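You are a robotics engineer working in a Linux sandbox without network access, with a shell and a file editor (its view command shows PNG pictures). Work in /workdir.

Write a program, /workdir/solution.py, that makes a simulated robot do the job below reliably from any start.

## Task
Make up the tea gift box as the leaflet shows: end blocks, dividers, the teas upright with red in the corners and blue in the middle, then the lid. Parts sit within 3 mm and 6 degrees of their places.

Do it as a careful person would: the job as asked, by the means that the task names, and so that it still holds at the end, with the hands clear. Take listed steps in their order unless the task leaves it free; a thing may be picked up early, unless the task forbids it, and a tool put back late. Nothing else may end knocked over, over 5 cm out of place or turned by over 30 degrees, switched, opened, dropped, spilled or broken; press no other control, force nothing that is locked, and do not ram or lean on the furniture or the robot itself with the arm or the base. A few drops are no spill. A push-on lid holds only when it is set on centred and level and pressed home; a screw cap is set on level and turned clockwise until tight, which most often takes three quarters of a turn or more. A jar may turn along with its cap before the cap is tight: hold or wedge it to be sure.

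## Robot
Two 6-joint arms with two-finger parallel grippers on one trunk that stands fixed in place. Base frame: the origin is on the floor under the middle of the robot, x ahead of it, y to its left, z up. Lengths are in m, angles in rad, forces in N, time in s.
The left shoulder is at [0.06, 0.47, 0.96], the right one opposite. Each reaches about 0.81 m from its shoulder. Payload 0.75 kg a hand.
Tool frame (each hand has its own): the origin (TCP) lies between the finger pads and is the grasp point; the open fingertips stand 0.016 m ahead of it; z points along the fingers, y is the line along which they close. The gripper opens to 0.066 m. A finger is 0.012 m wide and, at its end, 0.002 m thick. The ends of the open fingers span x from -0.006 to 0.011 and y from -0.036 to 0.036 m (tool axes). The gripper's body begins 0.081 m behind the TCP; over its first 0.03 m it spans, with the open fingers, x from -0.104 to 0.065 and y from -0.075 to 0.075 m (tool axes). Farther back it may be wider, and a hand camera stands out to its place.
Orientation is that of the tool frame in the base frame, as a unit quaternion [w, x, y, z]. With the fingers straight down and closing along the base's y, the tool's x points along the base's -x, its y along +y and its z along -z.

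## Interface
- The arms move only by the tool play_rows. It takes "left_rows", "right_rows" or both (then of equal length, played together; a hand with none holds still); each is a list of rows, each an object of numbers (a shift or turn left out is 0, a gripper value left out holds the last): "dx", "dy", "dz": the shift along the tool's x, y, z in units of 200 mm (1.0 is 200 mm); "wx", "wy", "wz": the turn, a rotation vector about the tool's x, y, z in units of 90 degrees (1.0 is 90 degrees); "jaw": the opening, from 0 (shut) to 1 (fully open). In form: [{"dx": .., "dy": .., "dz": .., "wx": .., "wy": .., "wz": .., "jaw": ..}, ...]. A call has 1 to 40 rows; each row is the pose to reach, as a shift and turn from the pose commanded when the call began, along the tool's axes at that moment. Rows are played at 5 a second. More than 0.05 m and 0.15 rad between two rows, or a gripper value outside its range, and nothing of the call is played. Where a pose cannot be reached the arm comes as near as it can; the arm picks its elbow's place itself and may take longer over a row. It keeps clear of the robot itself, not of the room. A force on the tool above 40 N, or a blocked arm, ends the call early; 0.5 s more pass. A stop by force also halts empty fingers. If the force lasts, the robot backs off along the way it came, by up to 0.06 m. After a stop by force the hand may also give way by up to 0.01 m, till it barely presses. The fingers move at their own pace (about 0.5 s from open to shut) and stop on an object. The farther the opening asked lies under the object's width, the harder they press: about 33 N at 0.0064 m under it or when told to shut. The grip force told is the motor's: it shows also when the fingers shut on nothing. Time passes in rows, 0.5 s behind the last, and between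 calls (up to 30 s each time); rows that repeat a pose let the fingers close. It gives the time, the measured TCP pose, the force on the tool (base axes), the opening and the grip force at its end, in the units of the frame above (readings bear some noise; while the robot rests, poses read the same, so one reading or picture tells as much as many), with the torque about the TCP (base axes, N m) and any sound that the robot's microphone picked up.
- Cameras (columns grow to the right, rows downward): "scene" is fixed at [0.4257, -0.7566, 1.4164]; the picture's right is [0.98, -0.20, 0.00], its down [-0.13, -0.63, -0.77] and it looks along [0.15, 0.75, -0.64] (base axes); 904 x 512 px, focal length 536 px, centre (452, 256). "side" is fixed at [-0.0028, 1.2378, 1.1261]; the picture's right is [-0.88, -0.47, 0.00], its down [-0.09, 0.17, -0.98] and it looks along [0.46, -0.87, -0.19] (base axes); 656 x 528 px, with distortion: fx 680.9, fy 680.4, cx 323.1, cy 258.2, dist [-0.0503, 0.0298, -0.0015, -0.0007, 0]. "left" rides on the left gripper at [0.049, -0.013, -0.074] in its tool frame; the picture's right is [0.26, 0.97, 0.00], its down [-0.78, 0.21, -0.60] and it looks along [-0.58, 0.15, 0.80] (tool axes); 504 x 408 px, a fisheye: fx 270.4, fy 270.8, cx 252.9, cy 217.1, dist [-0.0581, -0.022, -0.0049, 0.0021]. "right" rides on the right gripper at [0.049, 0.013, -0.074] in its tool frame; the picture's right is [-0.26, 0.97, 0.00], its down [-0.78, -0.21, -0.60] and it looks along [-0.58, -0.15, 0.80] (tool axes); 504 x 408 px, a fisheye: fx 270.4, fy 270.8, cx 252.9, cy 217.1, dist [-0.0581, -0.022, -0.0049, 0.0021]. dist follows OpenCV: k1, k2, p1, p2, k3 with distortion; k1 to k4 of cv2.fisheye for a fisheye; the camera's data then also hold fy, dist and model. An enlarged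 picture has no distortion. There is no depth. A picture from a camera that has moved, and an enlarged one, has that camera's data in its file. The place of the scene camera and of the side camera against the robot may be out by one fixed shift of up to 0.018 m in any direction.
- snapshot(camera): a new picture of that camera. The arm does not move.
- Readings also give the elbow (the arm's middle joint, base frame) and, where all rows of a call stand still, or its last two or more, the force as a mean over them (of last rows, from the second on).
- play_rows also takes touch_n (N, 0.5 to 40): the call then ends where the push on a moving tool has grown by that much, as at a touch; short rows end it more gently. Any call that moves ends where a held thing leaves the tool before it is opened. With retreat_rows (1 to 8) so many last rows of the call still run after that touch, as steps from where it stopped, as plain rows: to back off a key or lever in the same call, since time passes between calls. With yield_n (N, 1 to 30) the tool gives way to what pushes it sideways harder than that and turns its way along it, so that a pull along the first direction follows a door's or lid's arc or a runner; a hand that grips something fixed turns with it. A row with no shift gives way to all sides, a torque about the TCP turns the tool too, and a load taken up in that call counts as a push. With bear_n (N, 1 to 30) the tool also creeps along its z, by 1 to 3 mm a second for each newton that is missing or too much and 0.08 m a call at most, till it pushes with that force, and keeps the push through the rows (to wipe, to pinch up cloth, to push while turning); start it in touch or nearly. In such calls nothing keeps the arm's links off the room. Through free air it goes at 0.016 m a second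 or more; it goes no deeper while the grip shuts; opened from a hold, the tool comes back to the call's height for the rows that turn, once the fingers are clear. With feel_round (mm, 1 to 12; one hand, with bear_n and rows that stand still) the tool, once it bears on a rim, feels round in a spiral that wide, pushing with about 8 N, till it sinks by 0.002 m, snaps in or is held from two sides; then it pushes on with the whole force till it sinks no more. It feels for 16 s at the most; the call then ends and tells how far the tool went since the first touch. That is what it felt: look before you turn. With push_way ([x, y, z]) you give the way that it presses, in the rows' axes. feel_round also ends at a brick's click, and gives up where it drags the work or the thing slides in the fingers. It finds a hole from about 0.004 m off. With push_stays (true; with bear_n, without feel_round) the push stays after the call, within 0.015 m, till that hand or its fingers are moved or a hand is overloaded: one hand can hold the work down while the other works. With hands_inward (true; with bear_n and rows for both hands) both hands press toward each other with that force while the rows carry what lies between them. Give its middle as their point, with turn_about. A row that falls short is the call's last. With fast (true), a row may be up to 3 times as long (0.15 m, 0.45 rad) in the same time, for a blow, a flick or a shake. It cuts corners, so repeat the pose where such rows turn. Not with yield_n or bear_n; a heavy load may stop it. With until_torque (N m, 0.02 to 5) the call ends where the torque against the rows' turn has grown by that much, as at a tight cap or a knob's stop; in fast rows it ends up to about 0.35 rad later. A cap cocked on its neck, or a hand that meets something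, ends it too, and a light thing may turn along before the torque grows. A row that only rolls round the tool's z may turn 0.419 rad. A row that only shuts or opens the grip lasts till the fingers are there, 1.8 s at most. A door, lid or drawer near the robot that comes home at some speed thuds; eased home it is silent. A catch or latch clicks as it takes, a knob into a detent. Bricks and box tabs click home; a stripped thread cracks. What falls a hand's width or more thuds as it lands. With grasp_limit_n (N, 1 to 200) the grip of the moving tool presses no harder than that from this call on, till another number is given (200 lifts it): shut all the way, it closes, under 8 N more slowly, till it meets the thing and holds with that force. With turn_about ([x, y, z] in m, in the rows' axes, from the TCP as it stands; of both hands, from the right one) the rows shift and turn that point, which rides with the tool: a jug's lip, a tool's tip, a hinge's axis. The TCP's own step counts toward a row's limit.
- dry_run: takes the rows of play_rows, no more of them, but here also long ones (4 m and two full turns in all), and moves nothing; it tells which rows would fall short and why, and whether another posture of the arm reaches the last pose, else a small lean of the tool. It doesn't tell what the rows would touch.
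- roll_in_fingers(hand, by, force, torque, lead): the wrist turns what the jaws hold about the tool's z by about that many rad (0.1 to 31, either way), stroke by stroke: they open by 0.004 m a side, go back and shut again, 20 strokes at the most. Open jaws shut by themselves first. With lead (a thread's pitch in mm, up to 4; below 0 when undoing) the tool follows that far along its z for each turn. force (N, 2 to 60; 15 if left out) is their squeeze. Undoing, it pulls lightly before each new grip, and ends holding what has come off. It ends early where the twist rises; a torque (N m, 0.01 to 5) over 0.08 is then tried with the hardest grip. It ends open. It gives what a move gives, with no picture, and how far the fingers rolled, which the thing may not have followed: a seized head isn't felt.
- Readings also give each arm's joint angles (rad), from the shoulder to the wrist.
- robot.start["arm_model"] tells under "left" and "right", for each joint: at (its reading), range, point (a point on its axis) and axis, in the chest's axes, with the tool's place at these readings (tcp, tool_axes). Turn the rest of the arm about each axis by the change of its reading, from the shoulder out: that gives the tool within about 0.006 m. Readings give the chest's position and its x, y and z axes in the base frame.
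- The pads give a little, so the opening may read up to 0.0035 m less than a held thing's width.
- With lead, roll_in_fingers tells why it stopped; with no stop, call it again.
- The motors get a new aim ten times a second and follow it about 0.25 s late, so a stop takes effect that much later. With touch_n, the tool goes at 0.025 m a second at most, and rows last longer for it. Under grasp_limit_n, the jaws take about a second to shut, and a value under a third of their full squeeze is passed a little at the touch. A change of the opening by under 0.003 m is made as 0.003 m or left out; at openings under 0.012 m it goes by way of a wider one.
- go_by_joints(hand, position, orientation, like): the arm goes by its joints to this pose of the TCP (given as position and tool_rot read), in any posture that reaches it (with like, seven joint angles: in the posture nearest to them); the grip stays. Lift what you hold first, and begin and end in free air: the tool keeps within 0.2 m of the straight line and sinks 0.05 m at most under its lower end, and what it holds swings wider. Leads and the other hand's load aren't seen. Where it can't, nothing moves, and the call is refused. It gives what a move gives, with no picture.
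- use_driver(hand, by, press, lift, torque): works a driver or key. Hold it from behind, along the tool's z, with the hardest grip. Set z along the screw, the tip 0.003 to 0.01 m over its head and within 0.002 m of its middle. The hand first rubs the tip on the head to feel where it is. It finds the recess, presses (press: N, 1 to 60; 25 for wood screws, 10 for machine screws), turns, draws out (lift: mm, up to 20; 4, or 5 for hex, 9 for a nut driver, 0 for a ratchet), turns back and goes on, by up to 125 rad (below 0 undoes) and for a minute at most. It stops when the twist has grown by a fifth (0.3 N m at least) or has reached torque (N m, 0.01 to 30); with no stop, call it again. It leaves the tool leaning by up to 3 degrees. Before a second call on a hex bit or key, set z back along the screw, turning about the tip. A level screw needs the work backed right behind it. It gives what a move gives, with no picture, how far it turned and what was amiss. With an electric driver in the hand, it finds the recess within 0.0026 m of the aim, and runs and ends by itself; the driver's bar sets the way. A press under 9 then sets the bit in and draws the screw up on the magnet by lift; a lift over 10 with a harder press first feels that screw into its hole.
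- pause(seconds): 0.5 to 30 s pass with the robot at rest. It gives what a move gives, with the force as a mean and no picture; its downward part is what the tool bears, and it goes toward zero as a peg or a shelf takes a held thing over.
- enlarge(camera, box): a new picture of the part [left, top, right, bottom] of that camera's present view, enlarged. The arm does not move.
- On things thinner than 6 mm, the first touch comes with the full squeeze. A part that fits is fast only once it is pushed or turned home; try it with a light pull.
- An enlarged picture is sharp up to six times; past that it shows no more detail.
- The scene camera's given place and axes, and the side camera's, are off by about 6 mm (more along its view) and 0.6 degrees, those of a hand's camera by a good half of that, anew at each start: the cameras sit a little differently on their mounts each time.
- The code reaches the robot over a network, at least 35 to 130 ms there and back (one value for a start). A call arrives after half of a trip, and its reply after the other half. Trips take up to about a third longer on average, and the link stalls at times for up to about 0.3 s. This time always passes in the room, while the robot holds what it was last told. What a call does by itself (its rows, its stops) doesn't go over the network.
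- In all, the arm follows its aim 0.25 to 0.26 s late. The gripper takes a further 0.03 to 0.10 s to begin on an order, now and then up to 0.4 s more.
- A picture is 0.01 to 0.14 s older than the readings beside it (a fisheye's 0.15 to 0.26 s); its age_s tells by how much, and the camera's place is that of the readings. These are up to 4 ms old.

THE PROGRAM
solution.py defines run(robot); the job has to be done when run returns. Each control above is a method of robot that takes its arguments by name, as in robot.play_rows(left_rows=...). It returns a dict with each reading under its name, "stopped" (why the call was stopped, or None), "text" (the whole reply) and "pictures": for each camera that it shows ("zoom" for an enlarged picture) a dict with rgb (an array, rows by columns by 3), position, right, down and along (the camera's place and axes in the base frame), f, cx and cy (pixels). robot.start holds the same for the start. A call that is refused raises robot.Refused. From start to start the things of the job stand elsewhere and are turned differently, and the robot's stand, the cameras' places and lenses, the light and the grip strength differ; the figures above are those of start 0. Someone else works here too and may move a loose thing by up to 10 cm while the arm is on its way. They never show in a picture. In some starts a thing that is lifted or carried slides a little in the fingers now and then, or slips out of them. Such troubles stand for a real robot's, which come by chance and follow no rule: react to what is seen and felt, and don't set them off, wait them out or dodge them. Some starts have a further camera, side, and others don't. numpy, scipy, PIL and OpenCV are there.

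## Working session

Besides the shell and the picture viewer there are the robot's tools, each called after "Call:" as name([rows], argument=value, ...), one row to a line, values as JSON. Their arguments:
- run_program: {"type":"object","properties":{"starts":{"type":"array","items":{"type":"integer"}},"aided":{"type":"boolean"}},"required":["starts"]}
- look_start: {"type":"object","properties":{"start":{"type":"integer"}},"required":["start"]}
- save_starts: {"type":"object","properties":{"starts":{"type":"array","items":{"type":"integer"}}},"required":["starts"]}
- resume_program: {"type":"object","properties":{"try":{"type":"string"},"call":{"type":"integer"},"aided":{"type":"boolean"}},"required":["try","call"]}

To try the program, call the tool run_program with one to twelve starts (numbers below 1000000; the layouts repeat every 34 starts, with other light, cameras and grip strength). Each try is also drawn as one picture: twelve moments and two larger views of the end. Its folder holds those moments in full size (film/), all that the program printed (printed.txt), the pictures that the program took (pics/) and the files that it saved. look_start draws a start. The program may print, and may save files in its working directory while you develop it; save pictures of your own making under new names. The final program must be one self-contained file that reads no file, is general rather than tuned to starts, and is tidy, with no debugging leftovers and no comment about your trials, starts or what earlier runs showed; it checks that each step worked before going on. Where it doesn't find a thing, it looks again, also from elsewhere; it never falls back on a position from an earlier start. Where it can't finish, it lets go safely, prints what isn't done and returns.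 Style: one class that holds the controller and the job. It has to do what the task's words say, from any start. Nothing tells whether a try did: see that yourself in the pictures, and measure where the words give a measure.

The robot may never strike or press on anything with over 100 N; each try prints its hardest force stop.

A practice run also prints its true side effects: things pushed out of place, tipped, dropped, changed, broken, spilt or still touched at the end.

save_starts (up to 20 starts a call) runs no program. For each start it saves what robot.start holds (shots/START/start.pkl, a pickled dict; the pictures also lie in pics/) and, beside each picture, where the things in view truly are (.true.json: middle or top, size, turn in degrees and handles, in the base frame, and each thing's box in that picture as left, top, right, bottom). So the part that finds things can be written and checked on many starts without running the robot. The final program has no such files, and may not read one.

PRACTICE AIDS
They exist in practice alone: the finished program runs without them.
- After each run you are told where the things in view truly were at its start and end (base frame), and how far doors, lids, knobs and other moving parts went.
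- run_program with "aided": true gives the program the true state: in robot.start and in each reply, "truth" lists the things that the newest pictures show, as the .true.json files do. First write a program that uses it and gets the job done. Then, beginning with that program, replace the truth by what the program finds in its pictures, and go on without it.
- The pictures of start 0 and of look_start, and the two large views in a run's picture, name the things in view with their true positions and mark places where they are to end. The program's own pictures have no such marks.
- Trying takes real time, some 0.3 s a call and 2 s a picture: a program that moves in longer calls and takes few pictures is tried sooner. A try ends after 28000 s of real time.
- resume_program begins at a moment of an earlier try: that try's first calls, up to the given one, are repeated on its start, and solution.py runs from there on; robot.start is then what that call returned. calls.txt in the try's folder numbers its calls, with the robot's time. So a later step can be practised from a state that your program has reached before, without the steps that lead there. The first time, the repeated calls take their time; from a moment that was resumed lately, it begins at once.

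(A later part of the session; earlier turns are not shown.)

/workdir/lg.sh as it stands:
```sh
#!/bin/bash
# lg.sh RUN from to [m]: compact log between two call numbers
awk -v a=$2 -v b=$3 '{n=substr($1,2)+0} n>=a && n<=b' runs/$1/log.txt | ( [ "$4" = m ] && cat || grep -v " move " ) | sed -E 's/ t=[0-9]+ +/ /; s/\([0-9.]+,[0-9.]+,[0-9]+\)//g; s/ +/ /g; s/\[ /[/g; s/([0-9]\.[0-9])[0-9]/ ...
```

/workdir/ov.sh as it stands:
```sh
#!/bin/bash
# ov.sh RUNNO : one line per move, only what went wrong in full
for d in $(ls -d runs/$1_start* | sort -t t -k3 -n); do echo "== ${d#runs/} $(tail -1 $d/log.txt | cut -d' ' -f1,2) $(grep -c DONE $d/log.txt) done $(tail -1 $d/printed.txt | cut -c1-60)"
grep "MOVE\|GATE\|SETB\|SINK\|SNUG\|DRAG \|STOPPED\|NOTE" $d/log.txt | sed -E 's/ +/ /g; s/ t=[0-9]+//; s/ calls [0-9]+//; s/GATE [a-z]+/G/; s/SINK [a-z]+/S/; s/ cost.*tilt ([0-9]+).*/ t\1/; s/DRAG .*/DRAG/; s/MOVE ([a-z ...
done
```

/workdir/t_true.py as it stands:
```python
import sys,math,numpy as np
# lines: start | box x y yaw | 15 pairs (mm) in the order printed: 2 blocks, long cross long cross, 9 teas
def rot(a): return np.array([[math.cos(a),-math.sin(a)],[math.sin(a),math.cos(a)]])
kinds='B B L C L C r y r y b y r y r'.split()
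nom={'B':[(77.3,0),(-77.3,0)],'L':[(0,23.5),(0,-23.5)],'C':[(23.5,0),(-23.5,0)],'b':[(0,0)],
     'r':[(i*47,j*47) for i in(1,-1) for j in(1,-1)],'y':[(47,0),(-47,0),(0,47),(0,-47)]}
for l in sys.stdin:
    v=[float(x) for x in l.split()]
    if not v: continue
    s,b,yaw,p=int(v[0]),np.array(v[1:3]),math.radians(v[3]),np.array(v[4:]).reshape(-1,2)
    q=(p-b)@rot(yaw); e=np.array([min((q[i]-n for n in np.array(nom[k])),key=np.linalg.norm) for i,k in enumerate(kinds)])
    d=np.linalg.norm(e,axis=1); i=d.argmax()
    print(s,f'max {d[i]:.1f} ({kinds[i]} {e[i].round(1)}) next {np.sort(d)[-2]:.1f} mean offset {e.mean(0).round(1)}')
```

Call:
run_program(starts=[169,179,180,181,182,183,184,185,186,187,188,189])

```text
start 169: the program ran to its end; ended at 1274 s after 1201 calls; force stops 0; side effects: none; picture: runs/050_start169/film.png
truly, at the start (base frame, m): tea gift box middle [0.549, 0.052, 0.76], turned 97.0 degrees; grooved end block middle [0.639, -0.08, 0.768], turned 88.0 degrees; grooved end block middle [0.603, -0.16, 0.768], turned 72.0 degrees; long divider middle [0.303, 0.332, 0.768], turned -93.0 degrees; cross divider middle [0.335, 0.33, 0.768], turned -93.0 degrees; long divider middle [0.367, 0.328, 0.768], turned -93.0 degrees; cross divider middle [0.399, 0.326, 0.768], turned -93.0 degrees; little tea carton middle [0.321, -0.35, 0.766], turned -180.0 degrees; tea tube middle [0.313, -0.022, 0.766], turned 48.0 degrees; little tea carton middle [0.318, -0.16, 0.766], turned 92.0 degrees; tea tube middle [0.426, -0.072, 0.766], turned -173.0 degrees; little tea carton middle [0.549, -0.419, 0.766], turned 37.0 degrees; tea tube middle [0.725, -0.239, 0.766], turned -115.0 degrees; little tea carton middle [0.446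, -0.394, 0.766], turned 139.0 degrees; tea tube middle [0.39, -0.286, 0.766], turned 25.0 degrees; little tea carton middle [0.653, -0.298, 0.766], turned -65.0 degrees
truly, at the end (base frame, m): tea gift box middle [0.365, 0.008, 0.76], turned 95.0 degrees; grooved end block middle [0.358, 0.085, 0.772], turned 95.0 degrees; grooved end block middle [0.372, -0.069, 0.772], turned -85.0 degrees; long divider middle [0.388, 0.01, 0.762], turned -85.0 degrees; cross divider middle [0.363, 0.031, 0.762], turned -175.0 degrees; long divider middle [0.342, 0.006, 0.762], turned -85.0 degrees; cross divider middle [0.367, -0.016, 0.762], turned -175.0 degrees; little tea carton middle [0.321, -0.044, 0.77], turned -85.0 degrees; tea tube middle [0.32, 0.004, 0.77], turned 9.0 degrees; little tea carton middle [0.416, -0.035, 0.77], turned 95.0 degrees; tea tube middle [0.369, -0.04, 0.77], turned -123.0 degrees; little tea carton middle [0.366, 0.008, 0.77], turned 94.0 degrees; tea tube middle [0.411, 0.011, 0.77], turned -111.0 degrees; little tea carton middle [0.315, 0.051, 0.77], turned -174.0 degrees; tea tube middle [0.361, 0.054, 0.77], turned 60.0 degrees; little tea carton middle [0.409, 0.059, 0.77], turned 5.0 degrees
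The gift box is made up.

start 179: the program ran to its end; ended at 998 s after 1010 calls; force stops 0; side effects: none; picture: runs/050_start179/film.png
truly, at the start (base frame, m): tea gift box middle [0.501, 0.015, 0.76], turned -167.0 degrees; grooved end block middle [0.411, 0.147, 0.768], turned -83.0 degrees; grooved end block middle [0.392, -0.201, 0.768], turned 104.0 degrees; long divider middle [0.333, 0.303, 0.768], turned -78.0 degrees; cross divider middle [0.364, 0.31, 0.768], turned -78.0 degrees; long divider middle [0.396, 0.317, 0.768], turned -78.0 degrees; cross divider middle [0.427, 0.323, 0.768], turned -78.0 degrees; little tea carton middle [0.327, -0.362, 0.766], turned -72.0 degrees; tea tube middle [0.31, 0.0, 0.766], turned 108.0 degrees; little tea carton middle [0.482, -0.343, 0.766], turned -101.0 degrees; tea tube middle [0.629, -0.335, 0.766], turned -149.0 degrees; little tea carton middle [0.631, -0.257, 0.766], turned -46.0 degrees; tea tube middle [0.37, -0.454, 0.766], turned 78.0 degrees; little tea carton middle [0.535, -0.141, 0.766], turned -74.0 degrees; tea tube middle [0.508, -0.244, 0.766], turned -139.0 degrees; little tea carton middle [0.42, -0.383, 0.766], turned -3.0 degrees
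truly, at the end (base frame, m): tea gift box middle [0.432, -0.065, 0.76], turned -142.0 degrees; grooved end block middle [0.493, -0.018, 0.772], turned 38.0 degrees; grooved end block middle [0.371, -0.113, 0.772], turned -142.0 degrees; long divider middle [0.417, -0.047, 0.762], turned -142.0 degrees; cross divider middle [0.45, -0.051, 0.762], turned -52.0 degrees; long divider middle [0.446, -0.084, 0.762], turned -142.0 degrees; cross divider middle [0.412, -0.08, 0.762], turned -52.0 degrees; little tea carton middle [0.365, -0.058, 0.77], turned -52.0 degrees; tea tube middle [0.461, -0.102, 0.77], turned 131.0 degrees; little tea carton middle [0.44, 0.001, 0.77], turned -53.0 degrees; tea tube middle [0.47, -0.035, 0.77], turned -133.0 degrees; little tea carton middle [0.432, -0.066, 0.77], turned -52.0 degrees; tea tube middle [0.402, -0.027, 0.77], turned -176.0 degrees; little tea carton middle [0.498, -0.073, 0.77], turned -52.0 degrees; tea tube middle [0.395, -0.095, 0.77], turned -124.0 degrees; little tea carton middle [0.423, -0.132, 0.77], turned 38.0 degrees
The gift box is made up.

start 180: the program ran to its end; ended at 1102 s after 612 calls; force stops 0; side effects: none; picture: runs/050_start180/film.png
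truly, at the start (base frame, m): tea gift box middle [0.587, 0.028, 0.76], turned 83.0 degrees; grooved end block middle [0.459, 0.008, 0.768], turned 179.0 degrees; grooved end block middle [0.548, -0.254, 0.768], turned 25.0 degrees; long divider middle [0.383, 0.307, 0.768], turned -65.0 degrees; cross divider middle [0.412, 0.32, 0.768], turned -65.0 degrees; long divider middle [0.441, 0.334, 0.768], turned -65.0 degrees; cross divider middle [0.47, 0.348, 0.768], turned -65.0 degrees; little tea carton middle [0.374, -0.461, 0.766], turned 153.0 degrees; tea tube middle [0.387, 0.115, 0.766], turned 69.0 degrees; little tea carton middle [0.39, 0.014, 0.766], turned 71.0 degrees; tea tube middle [0.466, -0.158, 0.766], turned 129.0 degrees; little tea carton middle [0.483, -0.489, 0.766], turned -67.0 degrees; tea tube middle [0.347, -0.096, 0.766], turned -8.0 degrees; little tea carton middle [0.689, -0.401, 0.766], turned 88.0 degrees; tea tube middle [0.568, -0.404, 0.766], turned 20.0 degrees; little tea carton middle [0.388, -0.216, 0.766], turned -1.0 degrees
truly, at the end (base frame, m): tea gift box middle [0.588, -0.12, 0.76], turned 120.0 degrees; grooved end block middle [0.459, 0.008, 0.768], turned 179.0 degrees; grooved end block middle [0.535, -0.204, 0.781], turned -150.0 degrees; long divider middle [0.383, 0.307, 0.768], turned -65.0 degrees; cross divider middle [0.412, 0.32, 0.768], turned -65.0 degrees; long divider middle [0.441, 0.334, 0.768], turned -65.0 degrees; cross divider middle [0.47, 0.348, 0.768], turned -65.0 degrees; little tea carton middle [0.374, -0.461, 0.766], turned 153.0 degrees; tea tube middle [0.387, 0.115, 0.766], turned 69.0 degrees; little tea carton middle [0.39, 0.014, 0.766], turned 71.0 degrees; tea tube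 middle [0.466, -0.158, 0.766], turned 129.0 degrees; little tea carton middle [0.483, -0.489, 0.766], turned -67.0 degrees; tea tube middle [0.347, -0.096, 0.766], turned -8.0 degrees; little tea carton middle [0.689, -0.401, 0.766], turned 88.0 degrees; tea tube middle [0.568, -0.404, 0.766], turned 20.0 degrees; little tea carton middle [0.388, -0.216, 0.766], turned -1.0 degrees
Setback: stopped in row 8 (right hand): the held thing left the tool; the commanded pose is now the measured one
Setback: the block does not lie in its place
Setback: it is not seen which way round the block stands
Setback: it is not seen which way round the block stands
Setback: the block does not lie in its place
Setback: it is not seen which way round the block stands
Setback: the block does not lie in its place
Setback: it is not seen which way round the block stands
Setback: the block does not lie in its place
Not done, not in its place: block, block, long, long, cross, cross, blue, yellow, yellow, yellow, yellow, red, red, red, red, lid

start 181: the program ran to its end; ended at 1157 s after 1171 calls; force stops 0; side effects: none; picture: runs/050_start181/film.png
truly, at the start (base frame, m): tea gift box middle [0.436, 0.106, 0.76], turned -178.0 degrees; grooved end block middle [0.533, -0.207, 0.768], turned 142.0 degrees; grooved end block middle [0.616, -0.156, 0.768], turned -5.0 degrees; long divider middle [0.311, 0.32, 0.768], turned -76.0 degrees; cross divider middle [0.342, 0.328, 0.768], turned -76.0 degrees; long divider middle [0.373, 0.336, 0.768], turned -76.0 degrees; cross divider middle [0.404, 0.343, 0.768], turned -76.0 degrees; little tea carton middle [0.452, -0.383, 0.766], turned -104.0 degrees; tea tube middle [0.47, -0.302, 0.766], turned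 89.0 degrees; little tea carton middle [0.341, -0.007, 0.766], turned -3.0 degrees; tea tube middle [0.494, -0.452, 0.766], turned -53.0 degrees; little tea carton middle [0.348, -0.301, 0.766], turned 45.0 degrees; tea tube middle [0.373, -0.187, 0.766], turned 128.0 degrees; little tea carton middle [0.47, -0.04, 0.766], turned -147.0 degrees; tea tube middle [0.638, 0.07, 0.766], turned -80.0 degrees; little tea carton middle [0.283, -0.191, 0.766], turned 43.0 degrees
truly, at the end (base frame, m): tea gift box middle [0.346, -0.024, 0.76], turned 96.0 degrees; grooved end block middle [0.338, 0.052, 0.772], turned 96.0 degrees; grooved end block middle [0.355, -0.1, 0.772], turned -84.0 degrees; long divider middle [0.369, -0.021, 0.762], turned -83.0 degrees; cross divider middle [0.343, -0.001, 0.762], turned -172.0 degrees; long divider middle [0.323, -0.027, 0.762], turned -84.0 degrees; cross divider middle [0.348, -0.047, 0.762], turned -172.0 degrees; little tea carton middle [0.293, 0.018, 0.77], turned 7.0 degrees; tea tube middle [0.3, -0.029, 0.77], turned 121.0 degrees; little tea carton middle [0.387, 0.029, 0.77], turned 6.0 degrees; tea tube middle [0.393, -0.019, 0.77], turned -17.0 degrees; little tea carton middle [0.345, -0.023, 0.77], turned 97.0 degrees; tea tube middle [0.35, -0.069, 0.77], turned 171.0 degrees; little tea carton middle [0.398, -0.065, 0.77], turned -83.0 degrees; tea tube middle [0.341, 0.024, 0.77], turned -127.0 degrees; little tea carton middle [0.304, -0.076, 0.77], turned 97.0 degrees
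The gift box is made up.

start 182: the program ran to its end; ended at 1282 s after 1206 calls; force stops 0; side effects: none; picture: runs/050_start182/film.png
truly, at the start (base frame, m): tea gift box middle [0.597, -0.019, 0.76], turned 18.0 degrees; grooved end block middle [0.434, 0.036, 0.768], turned -160.0 degrees; grooved end block middle [0.645, -0.183, 0.768], turned -55.0 degrees; long divider middle [0.348, 0.306, 0.768], turned -91.0 degrees; cross divider middle [0.38, 0.306, 0.768], turned -91.0 degrees; long divider middle [0.412, 0.306, 0.768], turned -91.0 degrees; cross divider middle [0.444, 0.305, 0.768], turned -91.0 degrees; little tea carton middle [0.568, -0.491, 0.766], turned 174.0 degrees; tea tube middle [0.361, 0.068, 0.766], turned -25.0 degrees; little tea carton middle [0.41, -0.076, 0.766], turned 72.0 degrees; tea tube middle [0.458, -0.225, 0.766], turned -97.0 degrees; little tea carton middle [0.383, -0.493, 0.766], turned -8.0 degrees; tea tube middle [0.667, -0.308, 0.766], turned -58.0 degrees; little tea carton middle [0.537, -0.245, 0.766], turned -113.0 degrees; tea tube middle [0.381, -0.277, 0.766], turned 13.0 degrees; little tea carton middle [0.479, -0.366, 0.766], turned 13.0 degrees
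truly, at the end (base frame, m): tea gift box middle [0.446, -0.036, 0.76], turned -109.0 degrees; grooved end block middle [0.472, 0.037, 0.772], turned 71.0 degrees; grooved end block middle [0.42, -0.109, 0.772], turned -109.0 degrees; long divider middle [0.424, -0.028, 0.762], turned 70.0 degrees; cross divider middle [0.454, -0.014, 0.762], turned -20.0 degrees; long divider middle [0.468, -0.044, 0.762], turned 70.0 degrees; cross divider middle [0.438, -0.058, 0.762], turned -20.0 degrees; little tea carton middle [0.386, -0.066, 0.77], turned -110.0 degrees; tea tube middle [0.431, -0.081, 0.77], turned -10.0 degrees; little tea carton middle [0.417, 0.023, 0.77], turned 70.0 degrees; tea tube middle [0.401, -0.02, 0.77], turned -116.0 degrees; little tea carton middle [0.447, -0.036, 0.77], turned 71.0 degrees; tea tube middle [0.46, 0.008, 0.77], turned -25.0 degrees; little tea carton middle [0.506, -0.006, 0.77], turned -20.0 degrees; tea tube middle [0.491, -0.051, 0.77], turned -23.0 degrees; little tea carton middle [0.473, -0.096, 0.77], turned 70.0 degrees
Not done, not in its place: long

start 183: the program ran to its end; ended at 1123 s after 1049 calls; force stops 0; side effects: none; picture: runs/050_start183/film.png
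truly, at the start (base frame, m): tea gift box middle [0.45, 0.135, 0.76], turned 166.0 degrees; grooved end block middle [0.521, -0.015, 0.768], turned -117.0 degrees; grooved end block middle [0.518, -0.326, 0.768], turned 25.0 degrees; long divider middle [0.326, 0.43, 0.768], turned -82.0 degrees; cross divider middle [0.357, 0.434, 0.768], turned -82.0 degrees; long divider middle [0.389, 0.439, 0.768], turned -82.0 degrees; cross divider middle [0.421, 0.443, 0.768], turned -82.0 degrees; little tea carton middle [0.421, -0.333, 0.766], turned -179.0 degrees; tea tube middle [0.397, -0.09, 0.766], turned -116.0 degrees; little tea carton middle [0.645, -0.232, 0.766], turned 131.0 degrees; tea tube middle [0.486, -0.163, 0.766], turned -25.0 degrees; little tea carton middle [0.659, -0.352, 0.766], turned -132.0 degrees; tea tube middle [0.428, -0.233, 0.766], turned 24.0 degrees; little tea carton middle [0.597, -0.143, 0.766], turned -12.0 degrees; tea tube middle [0.353, 0.003, 0.766], turned -89.0 degrees; little tea carton middle [0.311, -0.222, 0.766], turned -46.0 degrees
truly, at the end (base frame, m): tea gift box middle [0.373, -0.014, 0.76], turned 1.0 degrees; grooved end block middle [0.45, -0.013, 0.772], turned 1.0 degrees; grooved end block middle [0.295, -0.017, 0.772], turned -179.0 degrees; long divider middle [0.373, -0.038, 0.762], turned 1.0 degrees; cross divider middle [0.349, -0.015, 0.762], turned -89.0 degrees; long divider middle [0.372, 0.009, 0.762], turned 1.0 degrees; cross divider middle [0.396, -0.014, 0.762], turned -89.0 degrees; little tea carton middle [0.324, 0.032, 0.77], turned -179.0 degrees; tea tube middle [0.373, -0.062, 0.77], turned -107.0 degrees; little tea carton middle [0.417, 0.033, 0.77], turned 91.0 degrees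; tea tube middle [0.372, 0.032, 0.77], turned 22.0 degrees; little tea carton middle [0.372, -0.014, 0.77], turned -89.0 degrees; tea tube middle [0.325, -0.017, 0.77], turned 10.0 degrees; little tea carton middle [0.328, -0.063, 0.77], turned 1.0 degrees; tea tube middle [0.42, -0.014, 0.77], turned -128.0 degrees; little tea carton middle [0.421, -0.062, 0.77], turned -88.0 degrees
The gift box is made up.

start 184: the program ran to its end; ended at 1091 s after 1066 calls; force stops 0; side effects: none; picture: runs/050_start184/film.png
truly, at the start (base frame, m): tea gift box middle [0.555, 0.09, 0.76], turned -180.0 degrees; grooved end block middle [0.609, -0.116, 0.768], turned -68.0 degrees; grooved end block middle [0.487, -0.344, 0.768], turned 112.0 degrees; long divider middle [0.294, 0.33, 0.768], turned -83.0 degrees; cross divider middle [0.326, 0.334, 0.768], turned -83.0 degrees; long divider middle [0.358, 0.337, 0.768], turned -83.0 degrees; cross divider middle [0.39, 0.341, 0.768], turned -83.0 degrees; little tea carton middle [0.468, -0.425, 0.766], turned 119.0 degrees; tea tube middle [0.642, -0.425, 0.766], turned -135.0 degrees; little tea carton middle [0.537, -0.199, 0.766], turned 17.0 degrees; tea tube middle [0.312, -0.262, 0.766], turned 133.0 degrees; little tea carton middle [0.606, -0.283, 0.766], turned 83.0 degrees; tea tube middle [0.459, -0.166, 0.766], turned 24.0 degrees; little tea carton middle [0.345, 0.064, 0.766], turned -73.0 degrees; tea tube middle [0.421, -0.235, 0.766], turned 17.0 degrees; little tea carton middle [0.427, -0.028, 0.766], turned 167.0 degrees
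truly, at the end (base frame, m): tea gift box middle [0.39, 0.04, 0.76], turned -118.0 degrees; grooved end block middle [0.426, 0.108, 0.772], turned 62.0 degrees; grooved end block middle [0.353, -0.028, 0.772], turned -118.0 degrees; long divider middle [0.369, 0.051, 0.762], turned 62.0 degrees; cross divider middle [0.378, 0.019, 0.762], turned -30.0 degrees; long divider middle [0.41, 0.028, 0.762], turned 62.0 degrees; cross divider middle [0.401, 0.06, 0.762], turned -29.0 degrees; little tea carton middle [0.327, 0.021, 0.77], turned 151.0 degrees; tea tube middle [0.412, 0.081, 0.77], turned -88.0 degrees; little tea carton middle [0.453, 0.059, 0.77], turned 62.0 degrees; tea tube middle [0.431, 0.018, 0.77], turned 165.0 degrees; little tea carton middle [0.39, 0.04, 0.77], turned 151.0 degrees; tea tube middle [0.348, 0.062, 0.77], turned 34.0 degrees; little tea carton middle [0.372, 0.105, 0.77], turned -118.0 degrees; tea tube middle [0.367, -0.002, 0.77], turned 53.0 degrees; little tea carton middle [0.409, -0.025, 0.77], turned 150.0 degrees
The gift box is made up.

start 185: the program ran to its end; ended at 1252 s after 1293 calls; force stops 0; side effects: none; picture: runs/050_start185/film.png
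truly, at the start (base frame, m): tea gift box middle [0.552, -0.014, 0.76], turned -169.0 degrees; grooved end block middle [0.571, -0.16, 0.768], turned -93.0 degrees; grooved end block middle [0.559, -0.231, 0.768], turned -77.0 degrees; long divider middle [0.362, 0.284, 0.768], turned -86.0 degrees; cross divider middle [0.394, 0.286, 0.768], turned -86.0 degrees; long divider middle [0.425, 0.288, 0.768], turned -86.0 degrees; cross divider middle [0.457, 0.29, 0.768], turned -86.0 degrees; little tea carton middle [0.586, -0.393, 0.766], turned 149.0 degrees; tea tube middle [0.399, -0.011, 0.766], turned -112.0 degrees; little tea carton middle [0.458, -0.162, 0.766], turned -147.0 degrees; tea tube middle [0.463, -0.338, 0.766], turned -111.0 degrees; little tea carton middle [0.359, -0.414, 0.766], turned -77.0 degrees; tea tube middle [0.541, -0.323, 0.766], turned -20.0 degrees; little tea carton middle [0.526, -0.468, 0.766], turned -129.0 degrees; tea tube middle [0.364, -0.315, 0.766], turned 14.0 degrees; little tea carton middle [0.377, -0.128, 0.766], turned -3.0 degrees
truly, at the end (base frame, m): tea gift box middle [0.442, 0.013, 0.76], turned -108.0 degrees; grooved end block middle [0.465, 0.087, 0.772], turned 73.0 degrees; grooved end block middle [0.419, -0.061, 0.772], turned -108.0 degrees; long divider middle [0.465, 0.006, 0.762], turned -107.0 degrees; cross divider middle [0.449, 0.035, 0.762], turned -17.0 degrees; long divider middle [0.419, 0.02, 0.762], turned -107.0 degrees; cross divider middle [0.435, -0.009, 0.762], turned -17.0 degrees; little tea carton middle [0.473, -0.046, 0.77], turned -108.0 degrees; tea tube middle [0.428, -0.033, 0.77], turned -99.0 degrees; little tea carton middle [0.383, -0.019, 0.77], turned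 -107.0 degrees; tea tube middle [0.487, -0.001, 0.77], turned -90.0 degrees; little tea carton middle [0.441, 0.014, 0.77], turned 73.0 degrees; tea tube middle [0.398, 0.027, 0.77], turned -7.0 degrees; little tea carton middle [0.41, 0.072, 0.77], turned -17.0 degrees; tea tube middle [0.456, 0.058, 0.77], turned 140.0 degrees; little tea carton middle [0.5, 0.043, 0.77], turned -106.0 degrees
Setback: the blue does not go in
Setback: the blue does not go in
The gift box is made up.

start 186: the program ran to its end; ended at 963 s after 981 calls; force stops 0; side effects: none; picture: runs/050_start186/film.png
truly, at the start (base frame, m): tea gift box middle [0.414, 0.074, 0.76], turned 170.0 degrees; grooved end block middle [0.675, 0.074, 0.768], turned 21.0 degrees; grooved end block middle [0.532, -0.173, 0.768], turned -76.0 degrees; long divider middle [0.291, 0.289, 0.768], turned -93.0 degrees; cross divider middle [0.323, 0.287, 0.768], turned -93.0 degrees; long divider middle [0.355, 0.285, 0.768], turned -93.0 degrees; cross divider middle [0.387, 0.284, 0.768], turned -93.0 degrees; little tea carton middle [0.412, -0.367, 0.766], turned 13.0 degrees; tea tube middle [0.688, -0.345, 0.766], turned -107.0 degrees; little tea carton middle [0.565, 0.049, 0.766], turned 72.0 degrees; tea tube middle [0.309, -0.091, 0.766], turned -157.0 degrees; little tea carton middle [0.642, -0.15, 0.766], turned -165.0 degrees; tea tube middle [0.391, -0.253, 0.766], turned 66.0 degrees; little tea carton middle [0.592, -0.073, 0.766], turned -79.0 degrees; tea tube middle [0.378, -0.491, 0.766], turned -90.0 degrees; little tea carton middle [0.466, -0.093, 0.766], turned 6.0 degrees
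truly, at the end (base frame, m): tea gift box middle [0.352, 0.057, 0.76], turned 90.0 degrees; grooved end block middle [0.353, 0.134, 0.772], turned 90.0 degrees; grooved end block middle [0.353, -0.021, 0.772], turned -90.0 degrees; long divider middle [0.329, 0.055, 0.762], turned -90.0 degrees; cross divider middle [0.353, 0.08, 0.762], turned 1.0 degrees; long divider middle [0.376, 0.056, 0.762], turned -90.0 degrees; cross divider middle [0.353, 0.032, 0.762], turned 1.0 degrees; little tea carton middle [0.4, 0.01, 0.77], turned 90.0 degrees; tea tube middle [0.351, 0.105, 0.77], turned -53.0 degrees; little tea carton middle [0.399, 0.105, 0.77], turned 0.0 degrees; tea tube middle [0.351, 0.01, 0.77], turned -128.0 degrees; little tea carton middle [0.353, 0.057, 0.77], turned -89.0 degrees; tea tube middle [0.305, 0.056, 0.77], turned 73.0 degrees; little tea carton middle [0.306, 0.105, 0.77], turned -1.0 degrees; tea tube middle [0.399, 0.056, 0.77], turned -58.0 degrees; little tea carton middle [0.305, 0.009, 0.77], turned 90.0 degrees
The gift box is made up.

start 187: the program ran to its end; ended at 1189 s after 1129 calls; force stops 0; side effects: none; picture: runs/050_start187/film.png
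truly, at the start (base frame, m): tea gift box middle [0.412, -0.006, 0.76], turned 61.0 degrees; grooved end block middle [0.587, -0.17, 0.768], turned 77.0 degrees; grooved end block middle [0.59, -0.259, 0.768], turned 115.0 degrees; long divider middle [0.298, 0.221, 0.768], turned -85.0 degrees; cross divider middle [0.33, 0.224, 0.768], turned -85.0 degrees; long divider middle [0.362, 0.226, 0.768], turned -85.0 degrees; cross divider middle [0.394, 0.229, 0.768], turned -85.0 degrees; little tea carton middle [0.329, -0.297, 0.766], turned -66.0 degrees; tea tube middle [0.325, -0.224, 0.766], turned -50.0 degrees; little tea carton middle [0.353, -0.413, 0.766], turned 9.0 degrees; tea tube middle [0.574, -0.375, 0.766], turned 0.0 degrees; little tea carton middle [0.528, -0.441, 0.766], turned -152.0 degrees; tea tube middle [0.418, -0.274, 0.766], turned 12.0 degrees; little tea carton middle [0.451, -0.359, 0.766], turned 54.0 degrees; tea tube middle [0.43, -0.176, 0.766], turned 123.0 degrees; little tea carton middle [0.397, -0.492, 0.766], turned -77.0 degrees
truly, at the end (base frame, m): tea gift box middle [0.363, -0.031, 0.76], turned 88.0 degrees; grooved end block middle [0.366, 0.045, 0.772], turned 88.0 degrees; grooved end block middle [0.361, -0.108, 0.772], turned -92.0 degrees; long divider middle [0.386, -0.032, 0.762], turned -92.0 degrees; cross divider middle [0.362, -0.055, 0.762], turned -2.0 degrees; long divider middle [0.339, -0.031, 0.762], turned -92.0 degrees; cross divider middle [0.364, -0.009, 0.762], turned -1.0 degrees; little tea carton middle [0.315, -0.078, 0.77], turned -2.0 degrees; tea tube middle [0.362, -0.079, 0.77], turned -6.0 degrees; little tea carton middle [0.409, -0.081, 0.77], turned 88.0 degrees; tea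 tube middle [0.41, -0.033, 0.77], turned 12.0 degrees; little tea carton middle [0.363, -0.032, 0.77], turned -91.0 degrees; tea tube middle [0.365, 0.016, 0.77], turned 84.0 degrees; little tea carton middle [0.412, 0.015, 0.77], turned 178.0 degrees; tea tube middle [0.316, -0.031, 0.77], turned 121.0 degrees; little tea carton middle [0.318, 0.016, 0.77], turned -3.0 degrees
Setback: the yellow has moved
The gift box is made up.

start 188: the program ran to its end; ended at 1162 s after 1142 calls; force stops 0; side effects: none; picture: runs/050_start188/film.png
truly, at the start (base frame, m): tea gift box middle [0.576, 0.153, 0.76], turned -147.0 degrees; grooved end block middle [0.399, 0.154, 0.768], turned -173.0 degrees; grooved end block middle [0.353, -0.187, 0.768], turned 141.0 degrees; long divider middle [0.311, 0.38, 0.768], turned -80.0 degrees; cross divider middle [0.342, 0.386, 0.768], turned -80.0 degrees; long divider middle [0.374, 0.391, 0.768], turned -80.0 degrees; cross divider middle [0.406, 0.396, 0.768], turned -80.0 degrees; little tea carton middle [0.34, -0.059, 0.766], turned 23.0 degrees; tea tube middle [0.326, -0.295, 0.766], turned -104.0 degrees; little tea carton middle [0.49, -0.397, 0.766], turned -133.0 degrees; tea tube middle [0.469, -0.306, 0.766], turned -55.0 degrees; little tea carton middle [0.544, -0.085, 0.766], turned 158.0 degrees; tea tube middle [0.331, 0.062, 0.766], turned -106.0 degrees; little tea carton middle [0.467, -0.119, 0.766], turned 77.0 degrees; tea tube middle [0.63, -0.011, 0.766], turned -126.0 degrees; little tea carton middle [0.629, -0.082, 0.766], turned 85.0 degrees
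truly, at the end (base frame, m): tea gift box middle [0.39, 0.062, 0.76], turned 174.0 degrees; grooved end block middle [0.313, 0.069, 0.772], turned 174.0 degrees; grooved end block middle [0.467, 0.052, 0.772], turned -6.0 degrees; long divider middle [0.387, 0.038, 0.762], turned -6.0 degrees; cross divider middle [0.367, 0.063, 0.762], turned 82.0 degrees; long divider middle [0.394, 0.084, 0.762], turned -6.0 degrees; cross divider middle [0.414, 0.058, 0.762], turned 82.0 degrees; little tea carton middle [0.443, 0.105, 0.77], turned 84.0 degrees; tea tube middle [0.342, 0.066, 0.77], turned -32.0 degrees; little tea carton middle [0.429, 0.01, 0.77], turned -97.0 degrees; tea tube middle [0.384, 0.015, 0.77], turned -5.0 degrees; little tea carton middle [0.391, 0.062, 0.77], turned 174.0 degrees; tea tube middle [0.395, 0.108, 0.77], turned -125.0 degrees; little tea carton middle [0.337, 0.021, 0.77], turned 84.0 degrees; tea tube middle [0.437, 0.056, 0.77], turned -144.0 degrees; little tea carton middle [0.347, 0.113, 0.77], turned -97.0 degrees
Setback: the yellow does not go in
Setback: the red does not go in
The gift box is made up.

start 189: the program ran to its end; ended at 1090 s after 1089 calls; force stops 0; side effects: none; picture: runs/050_start189/film.png
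truly, at the start (base frame, m): tea gift box middle [0.59, 0.019, 0.76], turned 69.0 degrees; grooved end block middle [0.382, 0.103, 0.768], turned 75.0 degrees; grooved end block middle [0.533, -0.17, 0.768], turned -60.0 degrees; long divider middle [0.288, 0.253, 0.768], turned -92.0 degrees; cross divider middle [0.32, 0.251, 0.768], turned -92.0 degrees; long divider middle [0.352, 0.25, 0.768], turned -92.0 degrees; cross divider middle [0.384, 0.249, 0.768], turned -92.0 degrees; little tea carton middle [0.641, -0.169, 0.766], turned 48.0 degrees; tea tube middle [0.432, -0.021, 0.766], turned 145.0 degrees; little tea carton middle [0.325, -0.267, 0.766], turned -80.0 degrees; tea tube middle [0.414, -0.118, 0.766], turned 124.0 degrees; little tea carton middle [0.397, -0.317, 0.766], turned 85.0 degrees; tea tube middle [0.317, -0.038, 0.766], turned 21.0 degrees; little tea carton middle [0.326, -0.398, 0.766], turned 44.0 degrees; tea tube middle [0.486, -0.387, 0.766], turned -163.0 degrees; little tea carton middle [0.347, -0.531, 0.766], turned -40.0 degrees
truly, at the end (base frame, m): tea gift box middle [0.446, -0.061, 0.76], turned 78.0 degrees; grooved end block middle [0.462, 0.015, 0.772], turned 79.0 degrees; grooved end block middle [0.43, -0.137, 0.772], turned -102.0 degrees; long divider middle [0.469, -0.066, 0.762], turned -102.0 degrees; cross divider middle [0.441, -0.084, 0.762], turned 169.0 degrees; long divider middle [0.423, -0.057, 0.762], turned -102.0 degrees; cross divider middle [0.451, -0.039, 0.762], turned 168.0 degrees; little tea carton middle [0.502, -0.023, 0.77], turned 79.0 degrees; tea tube middle [0.4, -0.052, 0.77], turned 99.0 degrees; little tea carton middle [0.482, -0.118, 0.77], turned -12.0 degrees;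 tea tube middle [0.437, -0.108, 0.77], turned 166.0 degrees; little tea carton middle [0.446, -0.061, 0.77], turned 168.0 degrees; tea tube middle [0.456, -0.015, 0.77], turned 10.0 degrees; little tea carton middle [0.39, -0.098, 0.77], turned 79.0 degrees; tea tube middle [0.492, -0.07, 0.77], turned -152.0 degrees; little tea carton middle [0.41, -0.005, 0.77], turned 80.0 degrees
The gift box is made up.
```

```bash
cd /workdir; cat > true050.txt <<'E'
169 365 8 95 358 85 372 -69 388 10 363 31 342 6 367 -16 321 -44 320 4 416 -35 369 -40 366 8 411 11 315 51 361 54 409 59
179 432 -65 -142 493 -18 371 -113 417 -47 450 -51 446 -84 412 -80 365 -58 461 -102 440 1 470 -35 432 -66 402 -27 498 -73 395 -95 423 -132
181 346 -24 96 338 52 355 -100 369 -21 343 -1 323 -27 348 -47 293 18 300 -29 387 29 393 -19 345 -23 350 -69 398 -65 341 24 304 -76
182 446 -36 -109 472 37 420 -109 424 -28 454 -14 468 -44 438 -58 386 -66 431 -81 417 23 401 -20 447 -36 460 8 506 -6 491 -51 473 -96
183 373 -14 1 450 -13 295 -17 373 -38 349 -15 372 9 396 -14 324 32 373 -62 417 33 372 32 372 -14 325 -17 328 -63 420 -14 421 -62
184 390 40 -118 426 108 353 -28 369 51 378 19 410 28 401 60 327 21 412 81 453 59 431 18 390 40 348 62 372 105 367 -2 409 -25
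185 442 13 -108 465 87 419 -61 465 6 449 35 419 20 435 -9 473 -46 428 -33 383 -19 487 -1 441 14 398 27 410 72 456 58 500 43
186 352 57 90 353 134 353 -21 329 55 353 80 376 56 353 32 400 10 351 105 399 105 351 10 353 57 305 56 306 105 399 56 305 9
187 363 -31 88 366 45 361 -108 386 -32 362 -55 339 -31 364 -9 315 -78 362 -79 409 -81 410 -33 363 -32 365 16 412 15 316 -31 318 16
188 390 62 174 313 69 467 52 387 38 367 63 394 84 414 58 443 105 342 66 429 10 384 15 391 62 395 108 337 21 437 56 347 113
189 446 -61 78 462 15 430 -137 469 -66 441 -84 423 -57 451 -39 502 -23 400 -52 482 -118 437 -108 446 -61 456 -15 390 -98 492 -70 410 -5
E
python t_true.py < true050.txt; ./ov.sh 050 | cut -c1-330
```

```text
169 max 1.8 (y [-0.1 -1.8]) next 1.7 mean offset [-0.3 -0.2]
179 max 1.6 (C [ 1.5 -0.5]) next 1.5 mean offset [0.5 0.1]
181 max 2.0 (y [1.8 0.7]) next 1.6 mean offset [0.4 0.2]
182 max 2.2 (r [ 0.9 -1.9]) next 1.4 mean offset [ 0.1 -0.1]
183 max 2.4 (y [-1.  -2.2]) next 2.3 mean offset [-0.5 -0.9]
184 max 2.0 (r [-1.9  0.6]) next 1.5 mean offset [ 0.3 -0.1]
185 max 1.8 (r [1.7 0.8]) next 1.8 mean offset [ 0.2 -0.1]
186 max 2.1 (L [-2.  -0.5]) next 1.8 mean offset [-0.4 -0.4]
187 max 1.8 (r [-1.6 -0.7]) next 1.6 mean offset [-0.8 -0.2]
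188 max 2.9 (r [2.8 0.6]) next 2.1 mean offset [0.1 0.7]
189 max 1.8 (r [1.8 0.1]) next 1.3 mean offset [-0.2 -0.1]
== 050_start169 #1201 t=1274 18 done The gift box is made up.
 DRAG blo DRAG blo DRAG lon lon cro cro stage-yel stage-yel DRAG
  #467 M blu r6 t14 | G 60 ok | G 40 X | G 40 ok | S 9 ok
 yel yel yel yel red
  #827 M red r13 t0 | G 60 ok | G 40 X | G 40 X | G 40 ok | S 17 ok
  #906 M red r12 t28 | G 60 ok | G 40 X | G 40 X | G 40 ok | S 17 ok
  #989 M red r11 t14 | G 60 ok | G 40 ok | S 21 ok | NOTE centre red 11 [ 1.98 -1.16] | NOTE top grip left tilt 0 closing [ 0. -1.] | NOTE centre red 12 [ 2.28 -0.6 ] | NOTE top grip left tilt 14 closing [ 0.01 -1. ] | NOTE centre red 12 [2.23 0.58] | NOTE top
 lid
== 050_start179 #1010 t=998 16 done The gift box is made up.
 DRAG blo blo DRAG lon
  #219 M lon l3 t7 | G 67 X | G 67 X | G 67 ok | G 54 ok | S 5 ok
 cro cro DRAG blu yel yel yel yel red red red red lid
== 050_start180 #612 t=1102 0 done Not done, not in its place: block, block, long, long, cross,
 DRAG
  #60 M blo r0 t28 | STOP | !SLIP | NOTE survey right 1 ['block'] | NOTE survey left 4 ['block'] | NOTE survey right 5 ['block'] | NOTE survey left 4 ['block'] | NOTE survey right 5 ['block'] | NOTE survey left 4 ['block'] | NOTE survey right 5 ['block'] | !bl
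== 050_start181 #1171 t=1157 18 done The gift box is made up.
 DRAG blo blo
  #179 M lon l2 t0 | G 67 X | G 67 X | G 67 ok | G 54 ok | S 5 ok
 lon cro cro stage-red stage-red DRAG
  #487 M blu r6 t7 | G 60 ok | G 40 X | G 40 X | G 40 X | G 40 ok | S 9 ok
 yel yel yel yel
  #803 M red r12 t0 | G 60 ok | G 40 X | G 40 ok | S 17 ok
 red
  #911 M red r11 t7 | G 60 ok | G 40 X | G 40 ok | S 13 ok
  #975 M red r13 t21 | G 60 ok | G 40 ok | S 21 ok | NOTE centre yellow 7 [ 2.81 -1.21] | NOTE top grip right tilt 10 closing [-0.56 -0.83] | NOTE centre red 14 [2.93 1.1 ] | NOTE top grip right tilt 14 closing [ 0.03 -1. ]
 lid
== 050_start182 #1206 t=1282 21 done Not done, not in its place: long
 stage-blo DRAG stage-blo DRAG blo DRAG stage-yel DRAG stage-blo blo lon
  #361 M lon l3 t21 | G 67 X | G 67 ok | G 54 ok | S 5 ok
 DRAG cro cro stage-red DRAG blu yel yel
  #754 M yel r8 t28 | G 60 ok | G 40 ok | S 9 ok | NOTE survey right 1 ['yellow'] | NOTE survey left 4 ['yellow']
 yel red
  #931 M red r11 t14 | G 60 ok | G 40 X | G 40 ok | S 21 ok
 red
  #1046 M red r13 t28 | G 60 X | G 60 ok | G 40 ok | S 17 ok | NOTE centre red 12 [ 2.12 -1.9 ] | NOTE top grip right tilt 14 closing [ 0.01 -1. ]
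 lid
== 050_start183 #1049 t=1122 18 done The gift box is made up.
 DRAG blo DRAG blo lon
  #218 M lon l2 t7 | G 67 X | G 67 ok | G 54 ok | S 5 ok
 cro cro stage-yel stage-yel DRAG
  #456 M blu r6 t14 | G 60 ok | G 40 ok | S 9 ok | NOTE survey right 1 ['red'] | NOTE survey left 4 ['red'] | NOTE survey right 5 ['red']
 yel yel yel yel
  #780 M red r13 t7 | G 60 ok | G 40 X | G 40 X | G 40 ok | S 17 ok
 red red red lid
== 050_start184 #1066 t=1091 18 done The gift box is made up.
 stage-red DRAG blo blo DRAG lon
  #243 M lon l3 t7 | G 67 ok | G 54 X | G 54 X | G 54 ok | S 5 ok
 cro cro stage-red DRAG blu yel
  #596 M yel r9 t21 | G 60 ok | G 40 X | G 40 ok | S 13 ok
 yel yel red red red
  #915 M red r12 t28 | G 60 ok | G 40 ok | S 17 ok | NOTE centre yellow 10 [-2.67 -0.96] | NOTE top grip right tilt 28 closing [-0.38 0.92]
 lid
== 050_start185 #1293 t=1252 20 done The gift box is made up.
 stage-red stage-yel DRAG blo blo DRAG
  #215 M lon l2 t14 | G 67 X | G 67 ok | G 54 ok | S 5 ok
  #277 M lon l3 t21 | G 67 X | G 67 ok | G 54 ok | S 5 ok
 cro
  #386 M cro l5 t21 | G 40 ok | G 22 X | G 22 ok | S 5 ok
 stage-yel DRAG
  #513 M blu r6 t21 | G 60 ok | G 40 ok | S 5 X | !blue does not go in | NOTE again 1 | G 60 ok | G 40 X | G 40 X | G 40 X | G 40 X | G 40 X | G 40 X | !blue does not go in | NOTE again 2
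  #644 M blu r6 t28 | G 60 ok | G 40 X | G 40 X | G 40 ok | S 9 ok
 yel yel
  #858 M yel r10 t21 | G 60 ok | G 40 X | G 40 ok | S 17 ok
 yel red red red
  #1159 M red r12 t35 | G 60 ok | G 40 ok | S 21 ok | NOTE centre yellow 7 [-2.54 0.65] | NOTE top grip left tilt 7 closing [ 0.55 -0.83]
 lid
== 050_start186 #981 t=963 17 done The gift box is made up.
 DRAG
  #61 M blo r1 t14 | G 40 X | G 40 ok
 stage-blo blo
  #181 M lon l3 t7 | G 67 X | G 67 ok | G 54 ok | S 5 ok
  #243 M lon l2 t7 | G 67 ok | G 54 X | G 54 ok | S 5 ok
 cro cro blu yel yel yel yel red red
  #803 M red r14 t28 | G 60 X | G 60 X | G 60 ok | G 40 ok | S 17 ok
 red lid
== 050_start187 #1129 t=1189 16 done The gift box is made up.
 DRAG blo DRAG blo lon SNUG
  #235 M lon l3 t14 | G 67 X | G 67 ok | G 54 ok | S 5 ok
 cro cro DRAG blu yel yel
  #622 M yel r10 t14 | !yellow has moved
 yel yel red red red
  #921 M red r12 t21 | G 60 ok | G 40 ok | S 17 ok | NOTE centre red 13 [-2.61 0.88] | NOTE top grip right tilt 7 closing [-0.01 1. ] | NOTE centre red 13 [-2.43 0.7 ] | NOTE top grip right tilt 14 closing [-0.01 1. ]
 lid
== 050_start188 #1142 t=1162 18 done The gift box is made up.
 blo DRAG blo DRAG
  #166 M lon l3 t0 | G 67 ok | G 54 X | G 54 X | G 54 ok | S 5 ok
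 lon cro cro stage-yel DRAG blu yel yel yel
  #678 M yel r7 t42 | G 60 ok | G 40 ok | S 9 X | !yellow does not go in | NOTE again 1 | G 60 ok | G 40 ok | S 9 ok
 red red red stage-red
  #1003 M red l13 t0 | G 60 ok | G 40 ok | S 17 X | !red does not go in | NOTE again 1 | G 60 ok | G 40 ok | S 17 ok
 lid
== 050_start189 #1089 t=1090 19 done The gift box is made up.
 stage-blo DRAG blo blo lon
  #230 M lon l3 t21 | G 67 X | G 67 ok | G 54 ok | S 5 ok
 DRAG cro cro stage-yel stage-yel DRAG blu yel yel yel yel
  #795 M red r13 t0 | G 60 ok | G 40 X | G 40 X | G 40 ok | S 17 ok
 red red red lid
```

View /workdir/runs/050_start180/film.png

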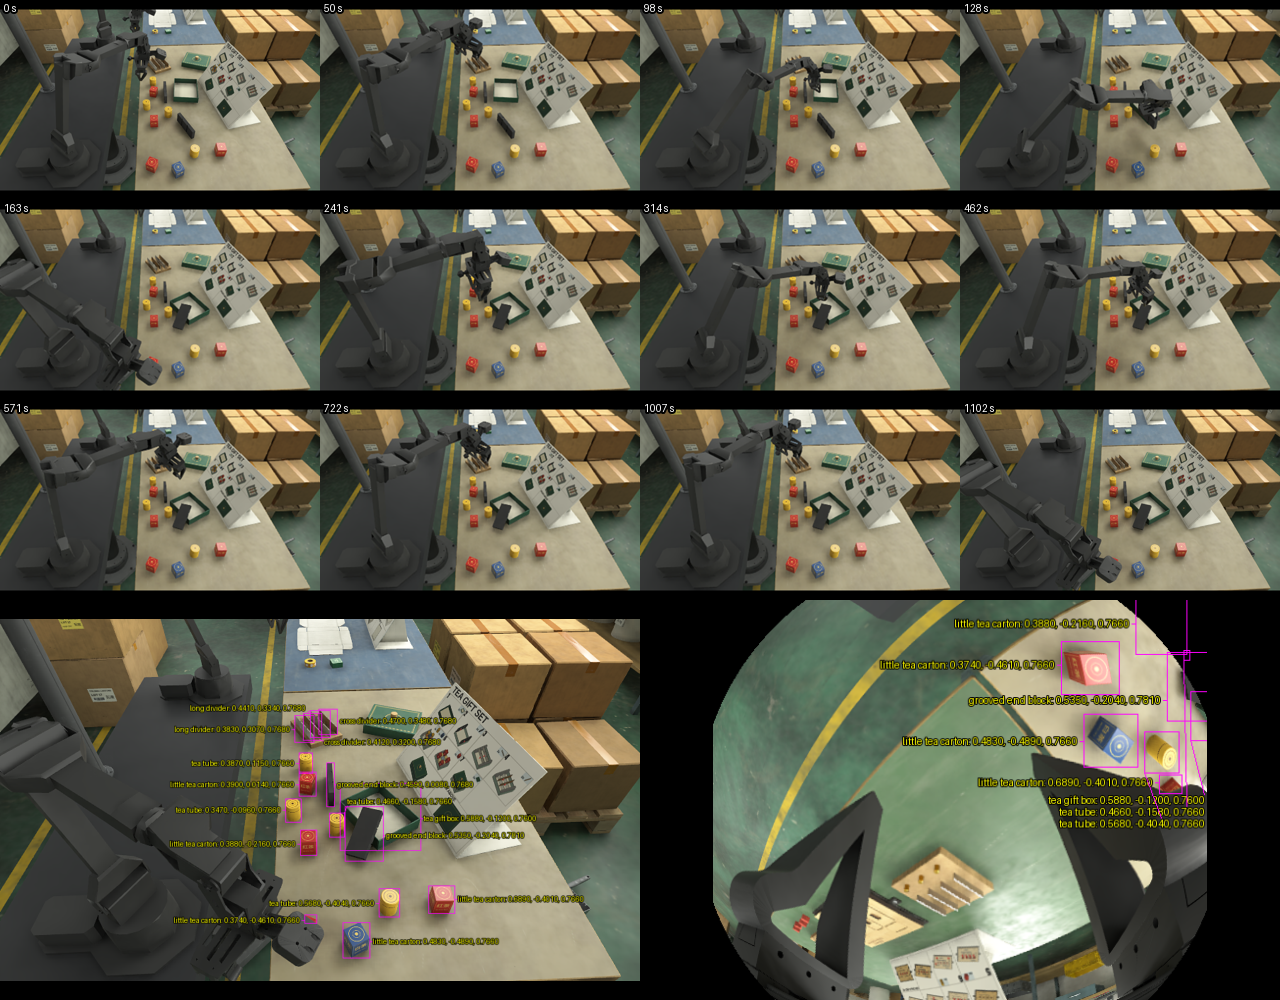

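```bash
cd /workdir; cat > t_x.py <<'E'
import re,glob,os
n=0
for f in sorted(glob.glob('runs/0[2-5]*/log.txt')):
    if int(f[5:8])<27: continue
    t=open(f).read(); p=open(f[:-7]+'printed.txt').read()
    if 'SURVEY left' not in t or 'topple' in t: continue
    n+=1
    kind=None; ev=[]
    for l in t.splitlines():
        m=re.search(r' MOVE (\w+)',l)
        if m: kind=m.group(1); stage='pick'
        if 'jaws' in l and ' 0 ->' in l: stage='lift'; k=0
        if ' look ' in l and 'in hand' in l: k+=1; stage=f'look{k}'
        if 'GATE' in l: stage='gate'
        if 'STOPPED' in l and 'left the tool' in l: ev.append(f'{kind}@{stage}')
    bad='made up' not in p
    if ev or bad: print(f[5:-8],'FAIL' if bad else 'ok',ev, p.strip().splitlines()[-2][9:60] if bad and len(p.strip().splitlines())>1 else '')
print(n)
E
python t_x.py; W=150 ./lg.sh 050_start180 60 125 m | head -40
```

```text
029_start72 FAIL [] ~~~~~^^^^
029_start73 FAIL [] ~~~~~^^^^
029_start74 FAIL [] ~~~~~^^^^
029_start75 FAIL [] ~~~~~^^^^
029_start76 FAIL [] ~~~~~^^^^
029_start77 FAIL [] ~~~~~^^^^
029_start78 FAIL [] ~~~~~^^^^
029_start79 FAIL [] ~~~~~^^^^
029_start80 FAIL [] no way is found to move the long
029_start81 FAIL [] ~~~~~^^^^
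029_start82 FAIL [] ~~~~~^^^^
029_start83 FAIL [] ~~~~~^^^^
031_start86 FAIL [] no way is found to move the yellow
031_start89 FAIL ['yellow@lift'] no way is found to move the yellow
031_start90 FAIL ['block@lift'] a block is not found
033_start104 ok ['blue@look1'] 
033_start105 ok ['red@look1', 'red@lift'] 
033_start108 FAIL [] the cross does not go in
041_start139 ok ['red@lift'] 
041_start146 FAIL []  = np.array([self.fetch_costs(thing) for thing in s
042_start149 ok ['yellow@lift', 'yellow@lift'] 
045_start165 ok ['lid@look1', 'lid@lift'] 
047_start167 ok ['block@lift'] 
047_start176 FAIL [] a pose is beyond the left arm
050_start180 FAIL ['block@look1'] the block does not lie in its place
050_start182 FAIL [] 
112
#60 eye E: box 
#60 look r box blo 
#60 DRAGGED [-2.1 -0.4 0. 0. 0. -0.1]
#60 MOVE block right place 0 cost 2.5 tilt 28 [0.5 -0.2]
#61 move r 20 L0.2 miss [0.7 -1.3 1.3] F [-20.5, -5.4, 0.2] 
#63 look r blo box yel 
#64 move r 1 L0.7 miss [0.0 -0.3 -0.4] F [4.0, 1.4, 3.6] 
#66 look r blo box yel 
#67 move r 1 L0.6 miss [0.1 -1.0 -0.3] F [3.9, 1.3, 3.8] 
#68 jaws r 0 -> 15.1 20.1
#69 move r 4 L0.3 miss [-0.2 -1.8 -0.0] F [0.0, 0.3, -7.2] 
#71 look r blo box yel | H [1.5 -0.0 0.5 0.7 0.2 0.0] S [-20.9 103.7 78.1 0.9 0.1 85.1]
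#72 STOPPED stopped in row 8 (right hand): the held thing left the tool; the commanded pose is now the measured one
#73 move r 15 L0.2 miss [-25.0 -58.5 6.6] F [1.4, 0.3, -0.9] 
#73 SETBACK stopped in row 8 (right hand): the held thing left the tool; the commanded pose is now the measured one
#76 jaws r 66 -> 65.9 0.1
#76 STEP 0
#76 NOTE survey right 1 ['block']
#77 move r 15 L0.2 miss [-0.9 -1.2 -2.8] F [14.0, 7.0, 4.6] 
#80 move r 12 L0.2 miss [0.5 -0.1 0.0] F [10.3, -4.9, 1.0] 
#80 look r box blo yel yel lid red 
#80 NOTE survey left 4 ['block']
#81 move l 16 L0.2 miss [-3.1 -2.2 -3.1] F [-9.1, 9.6, -6.6] 
#84 move l 7 L0.2 miss [-0.2 -0.3 -3.6] F [3.3, -1.7, 5.6] 
#87 move l 7 L0.2 miss [0.4 1.6 -2.9] F [-13.9, 2.7, -8.8] 
#90 move l 5 L0.2 miss [0.9 0.4 -2.2] F [13.3, -5.0, 4.9] 
#93 move l 12 L0.2 miss [0.5 -0.8 0.0] F [9.8, 4.9, 3.1] 
#93 look l rac lon lon cro blo box lid cro yel red yel yel yel red 
#93 look l lid blo box yel 
#93 look l lid cro 
#93 look l rac lon lon cro lid cro blo?** yel 
#93 NOTE survey right 5 ['block']
#94 move r 16 L0.2 miss [-0.6 0.3 2.0] F [-10.0, -10.0, -4.5] 
#97 move r 7 L0.2 miss [-0.7 0.5 1.3] F [1.2, 1.5, -6.5] 
#100 move r 8 L0.2 miss [0.6 -1.2 0.0] F [3.2, 1.4, 5.0] 
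#103 move r 7 L0.2 miss [-1.5 0.2 -0.3 ] F [2.0, -0.3, -5.8] 
#106 move r 7 L0.2 miss [1.1 -0.7 2.3] F [3.4, 0.2, -3.3] 
#109 move r 10 L0.2 miss [0.8 0.6 0.1] F [10.2, -4.8, 2.6] 
#109 look r box blo rac yel red lid lon lon yel cro cro 
#109 look r box blo red yel yel rac lid red lon lon yel cro yel red 
```

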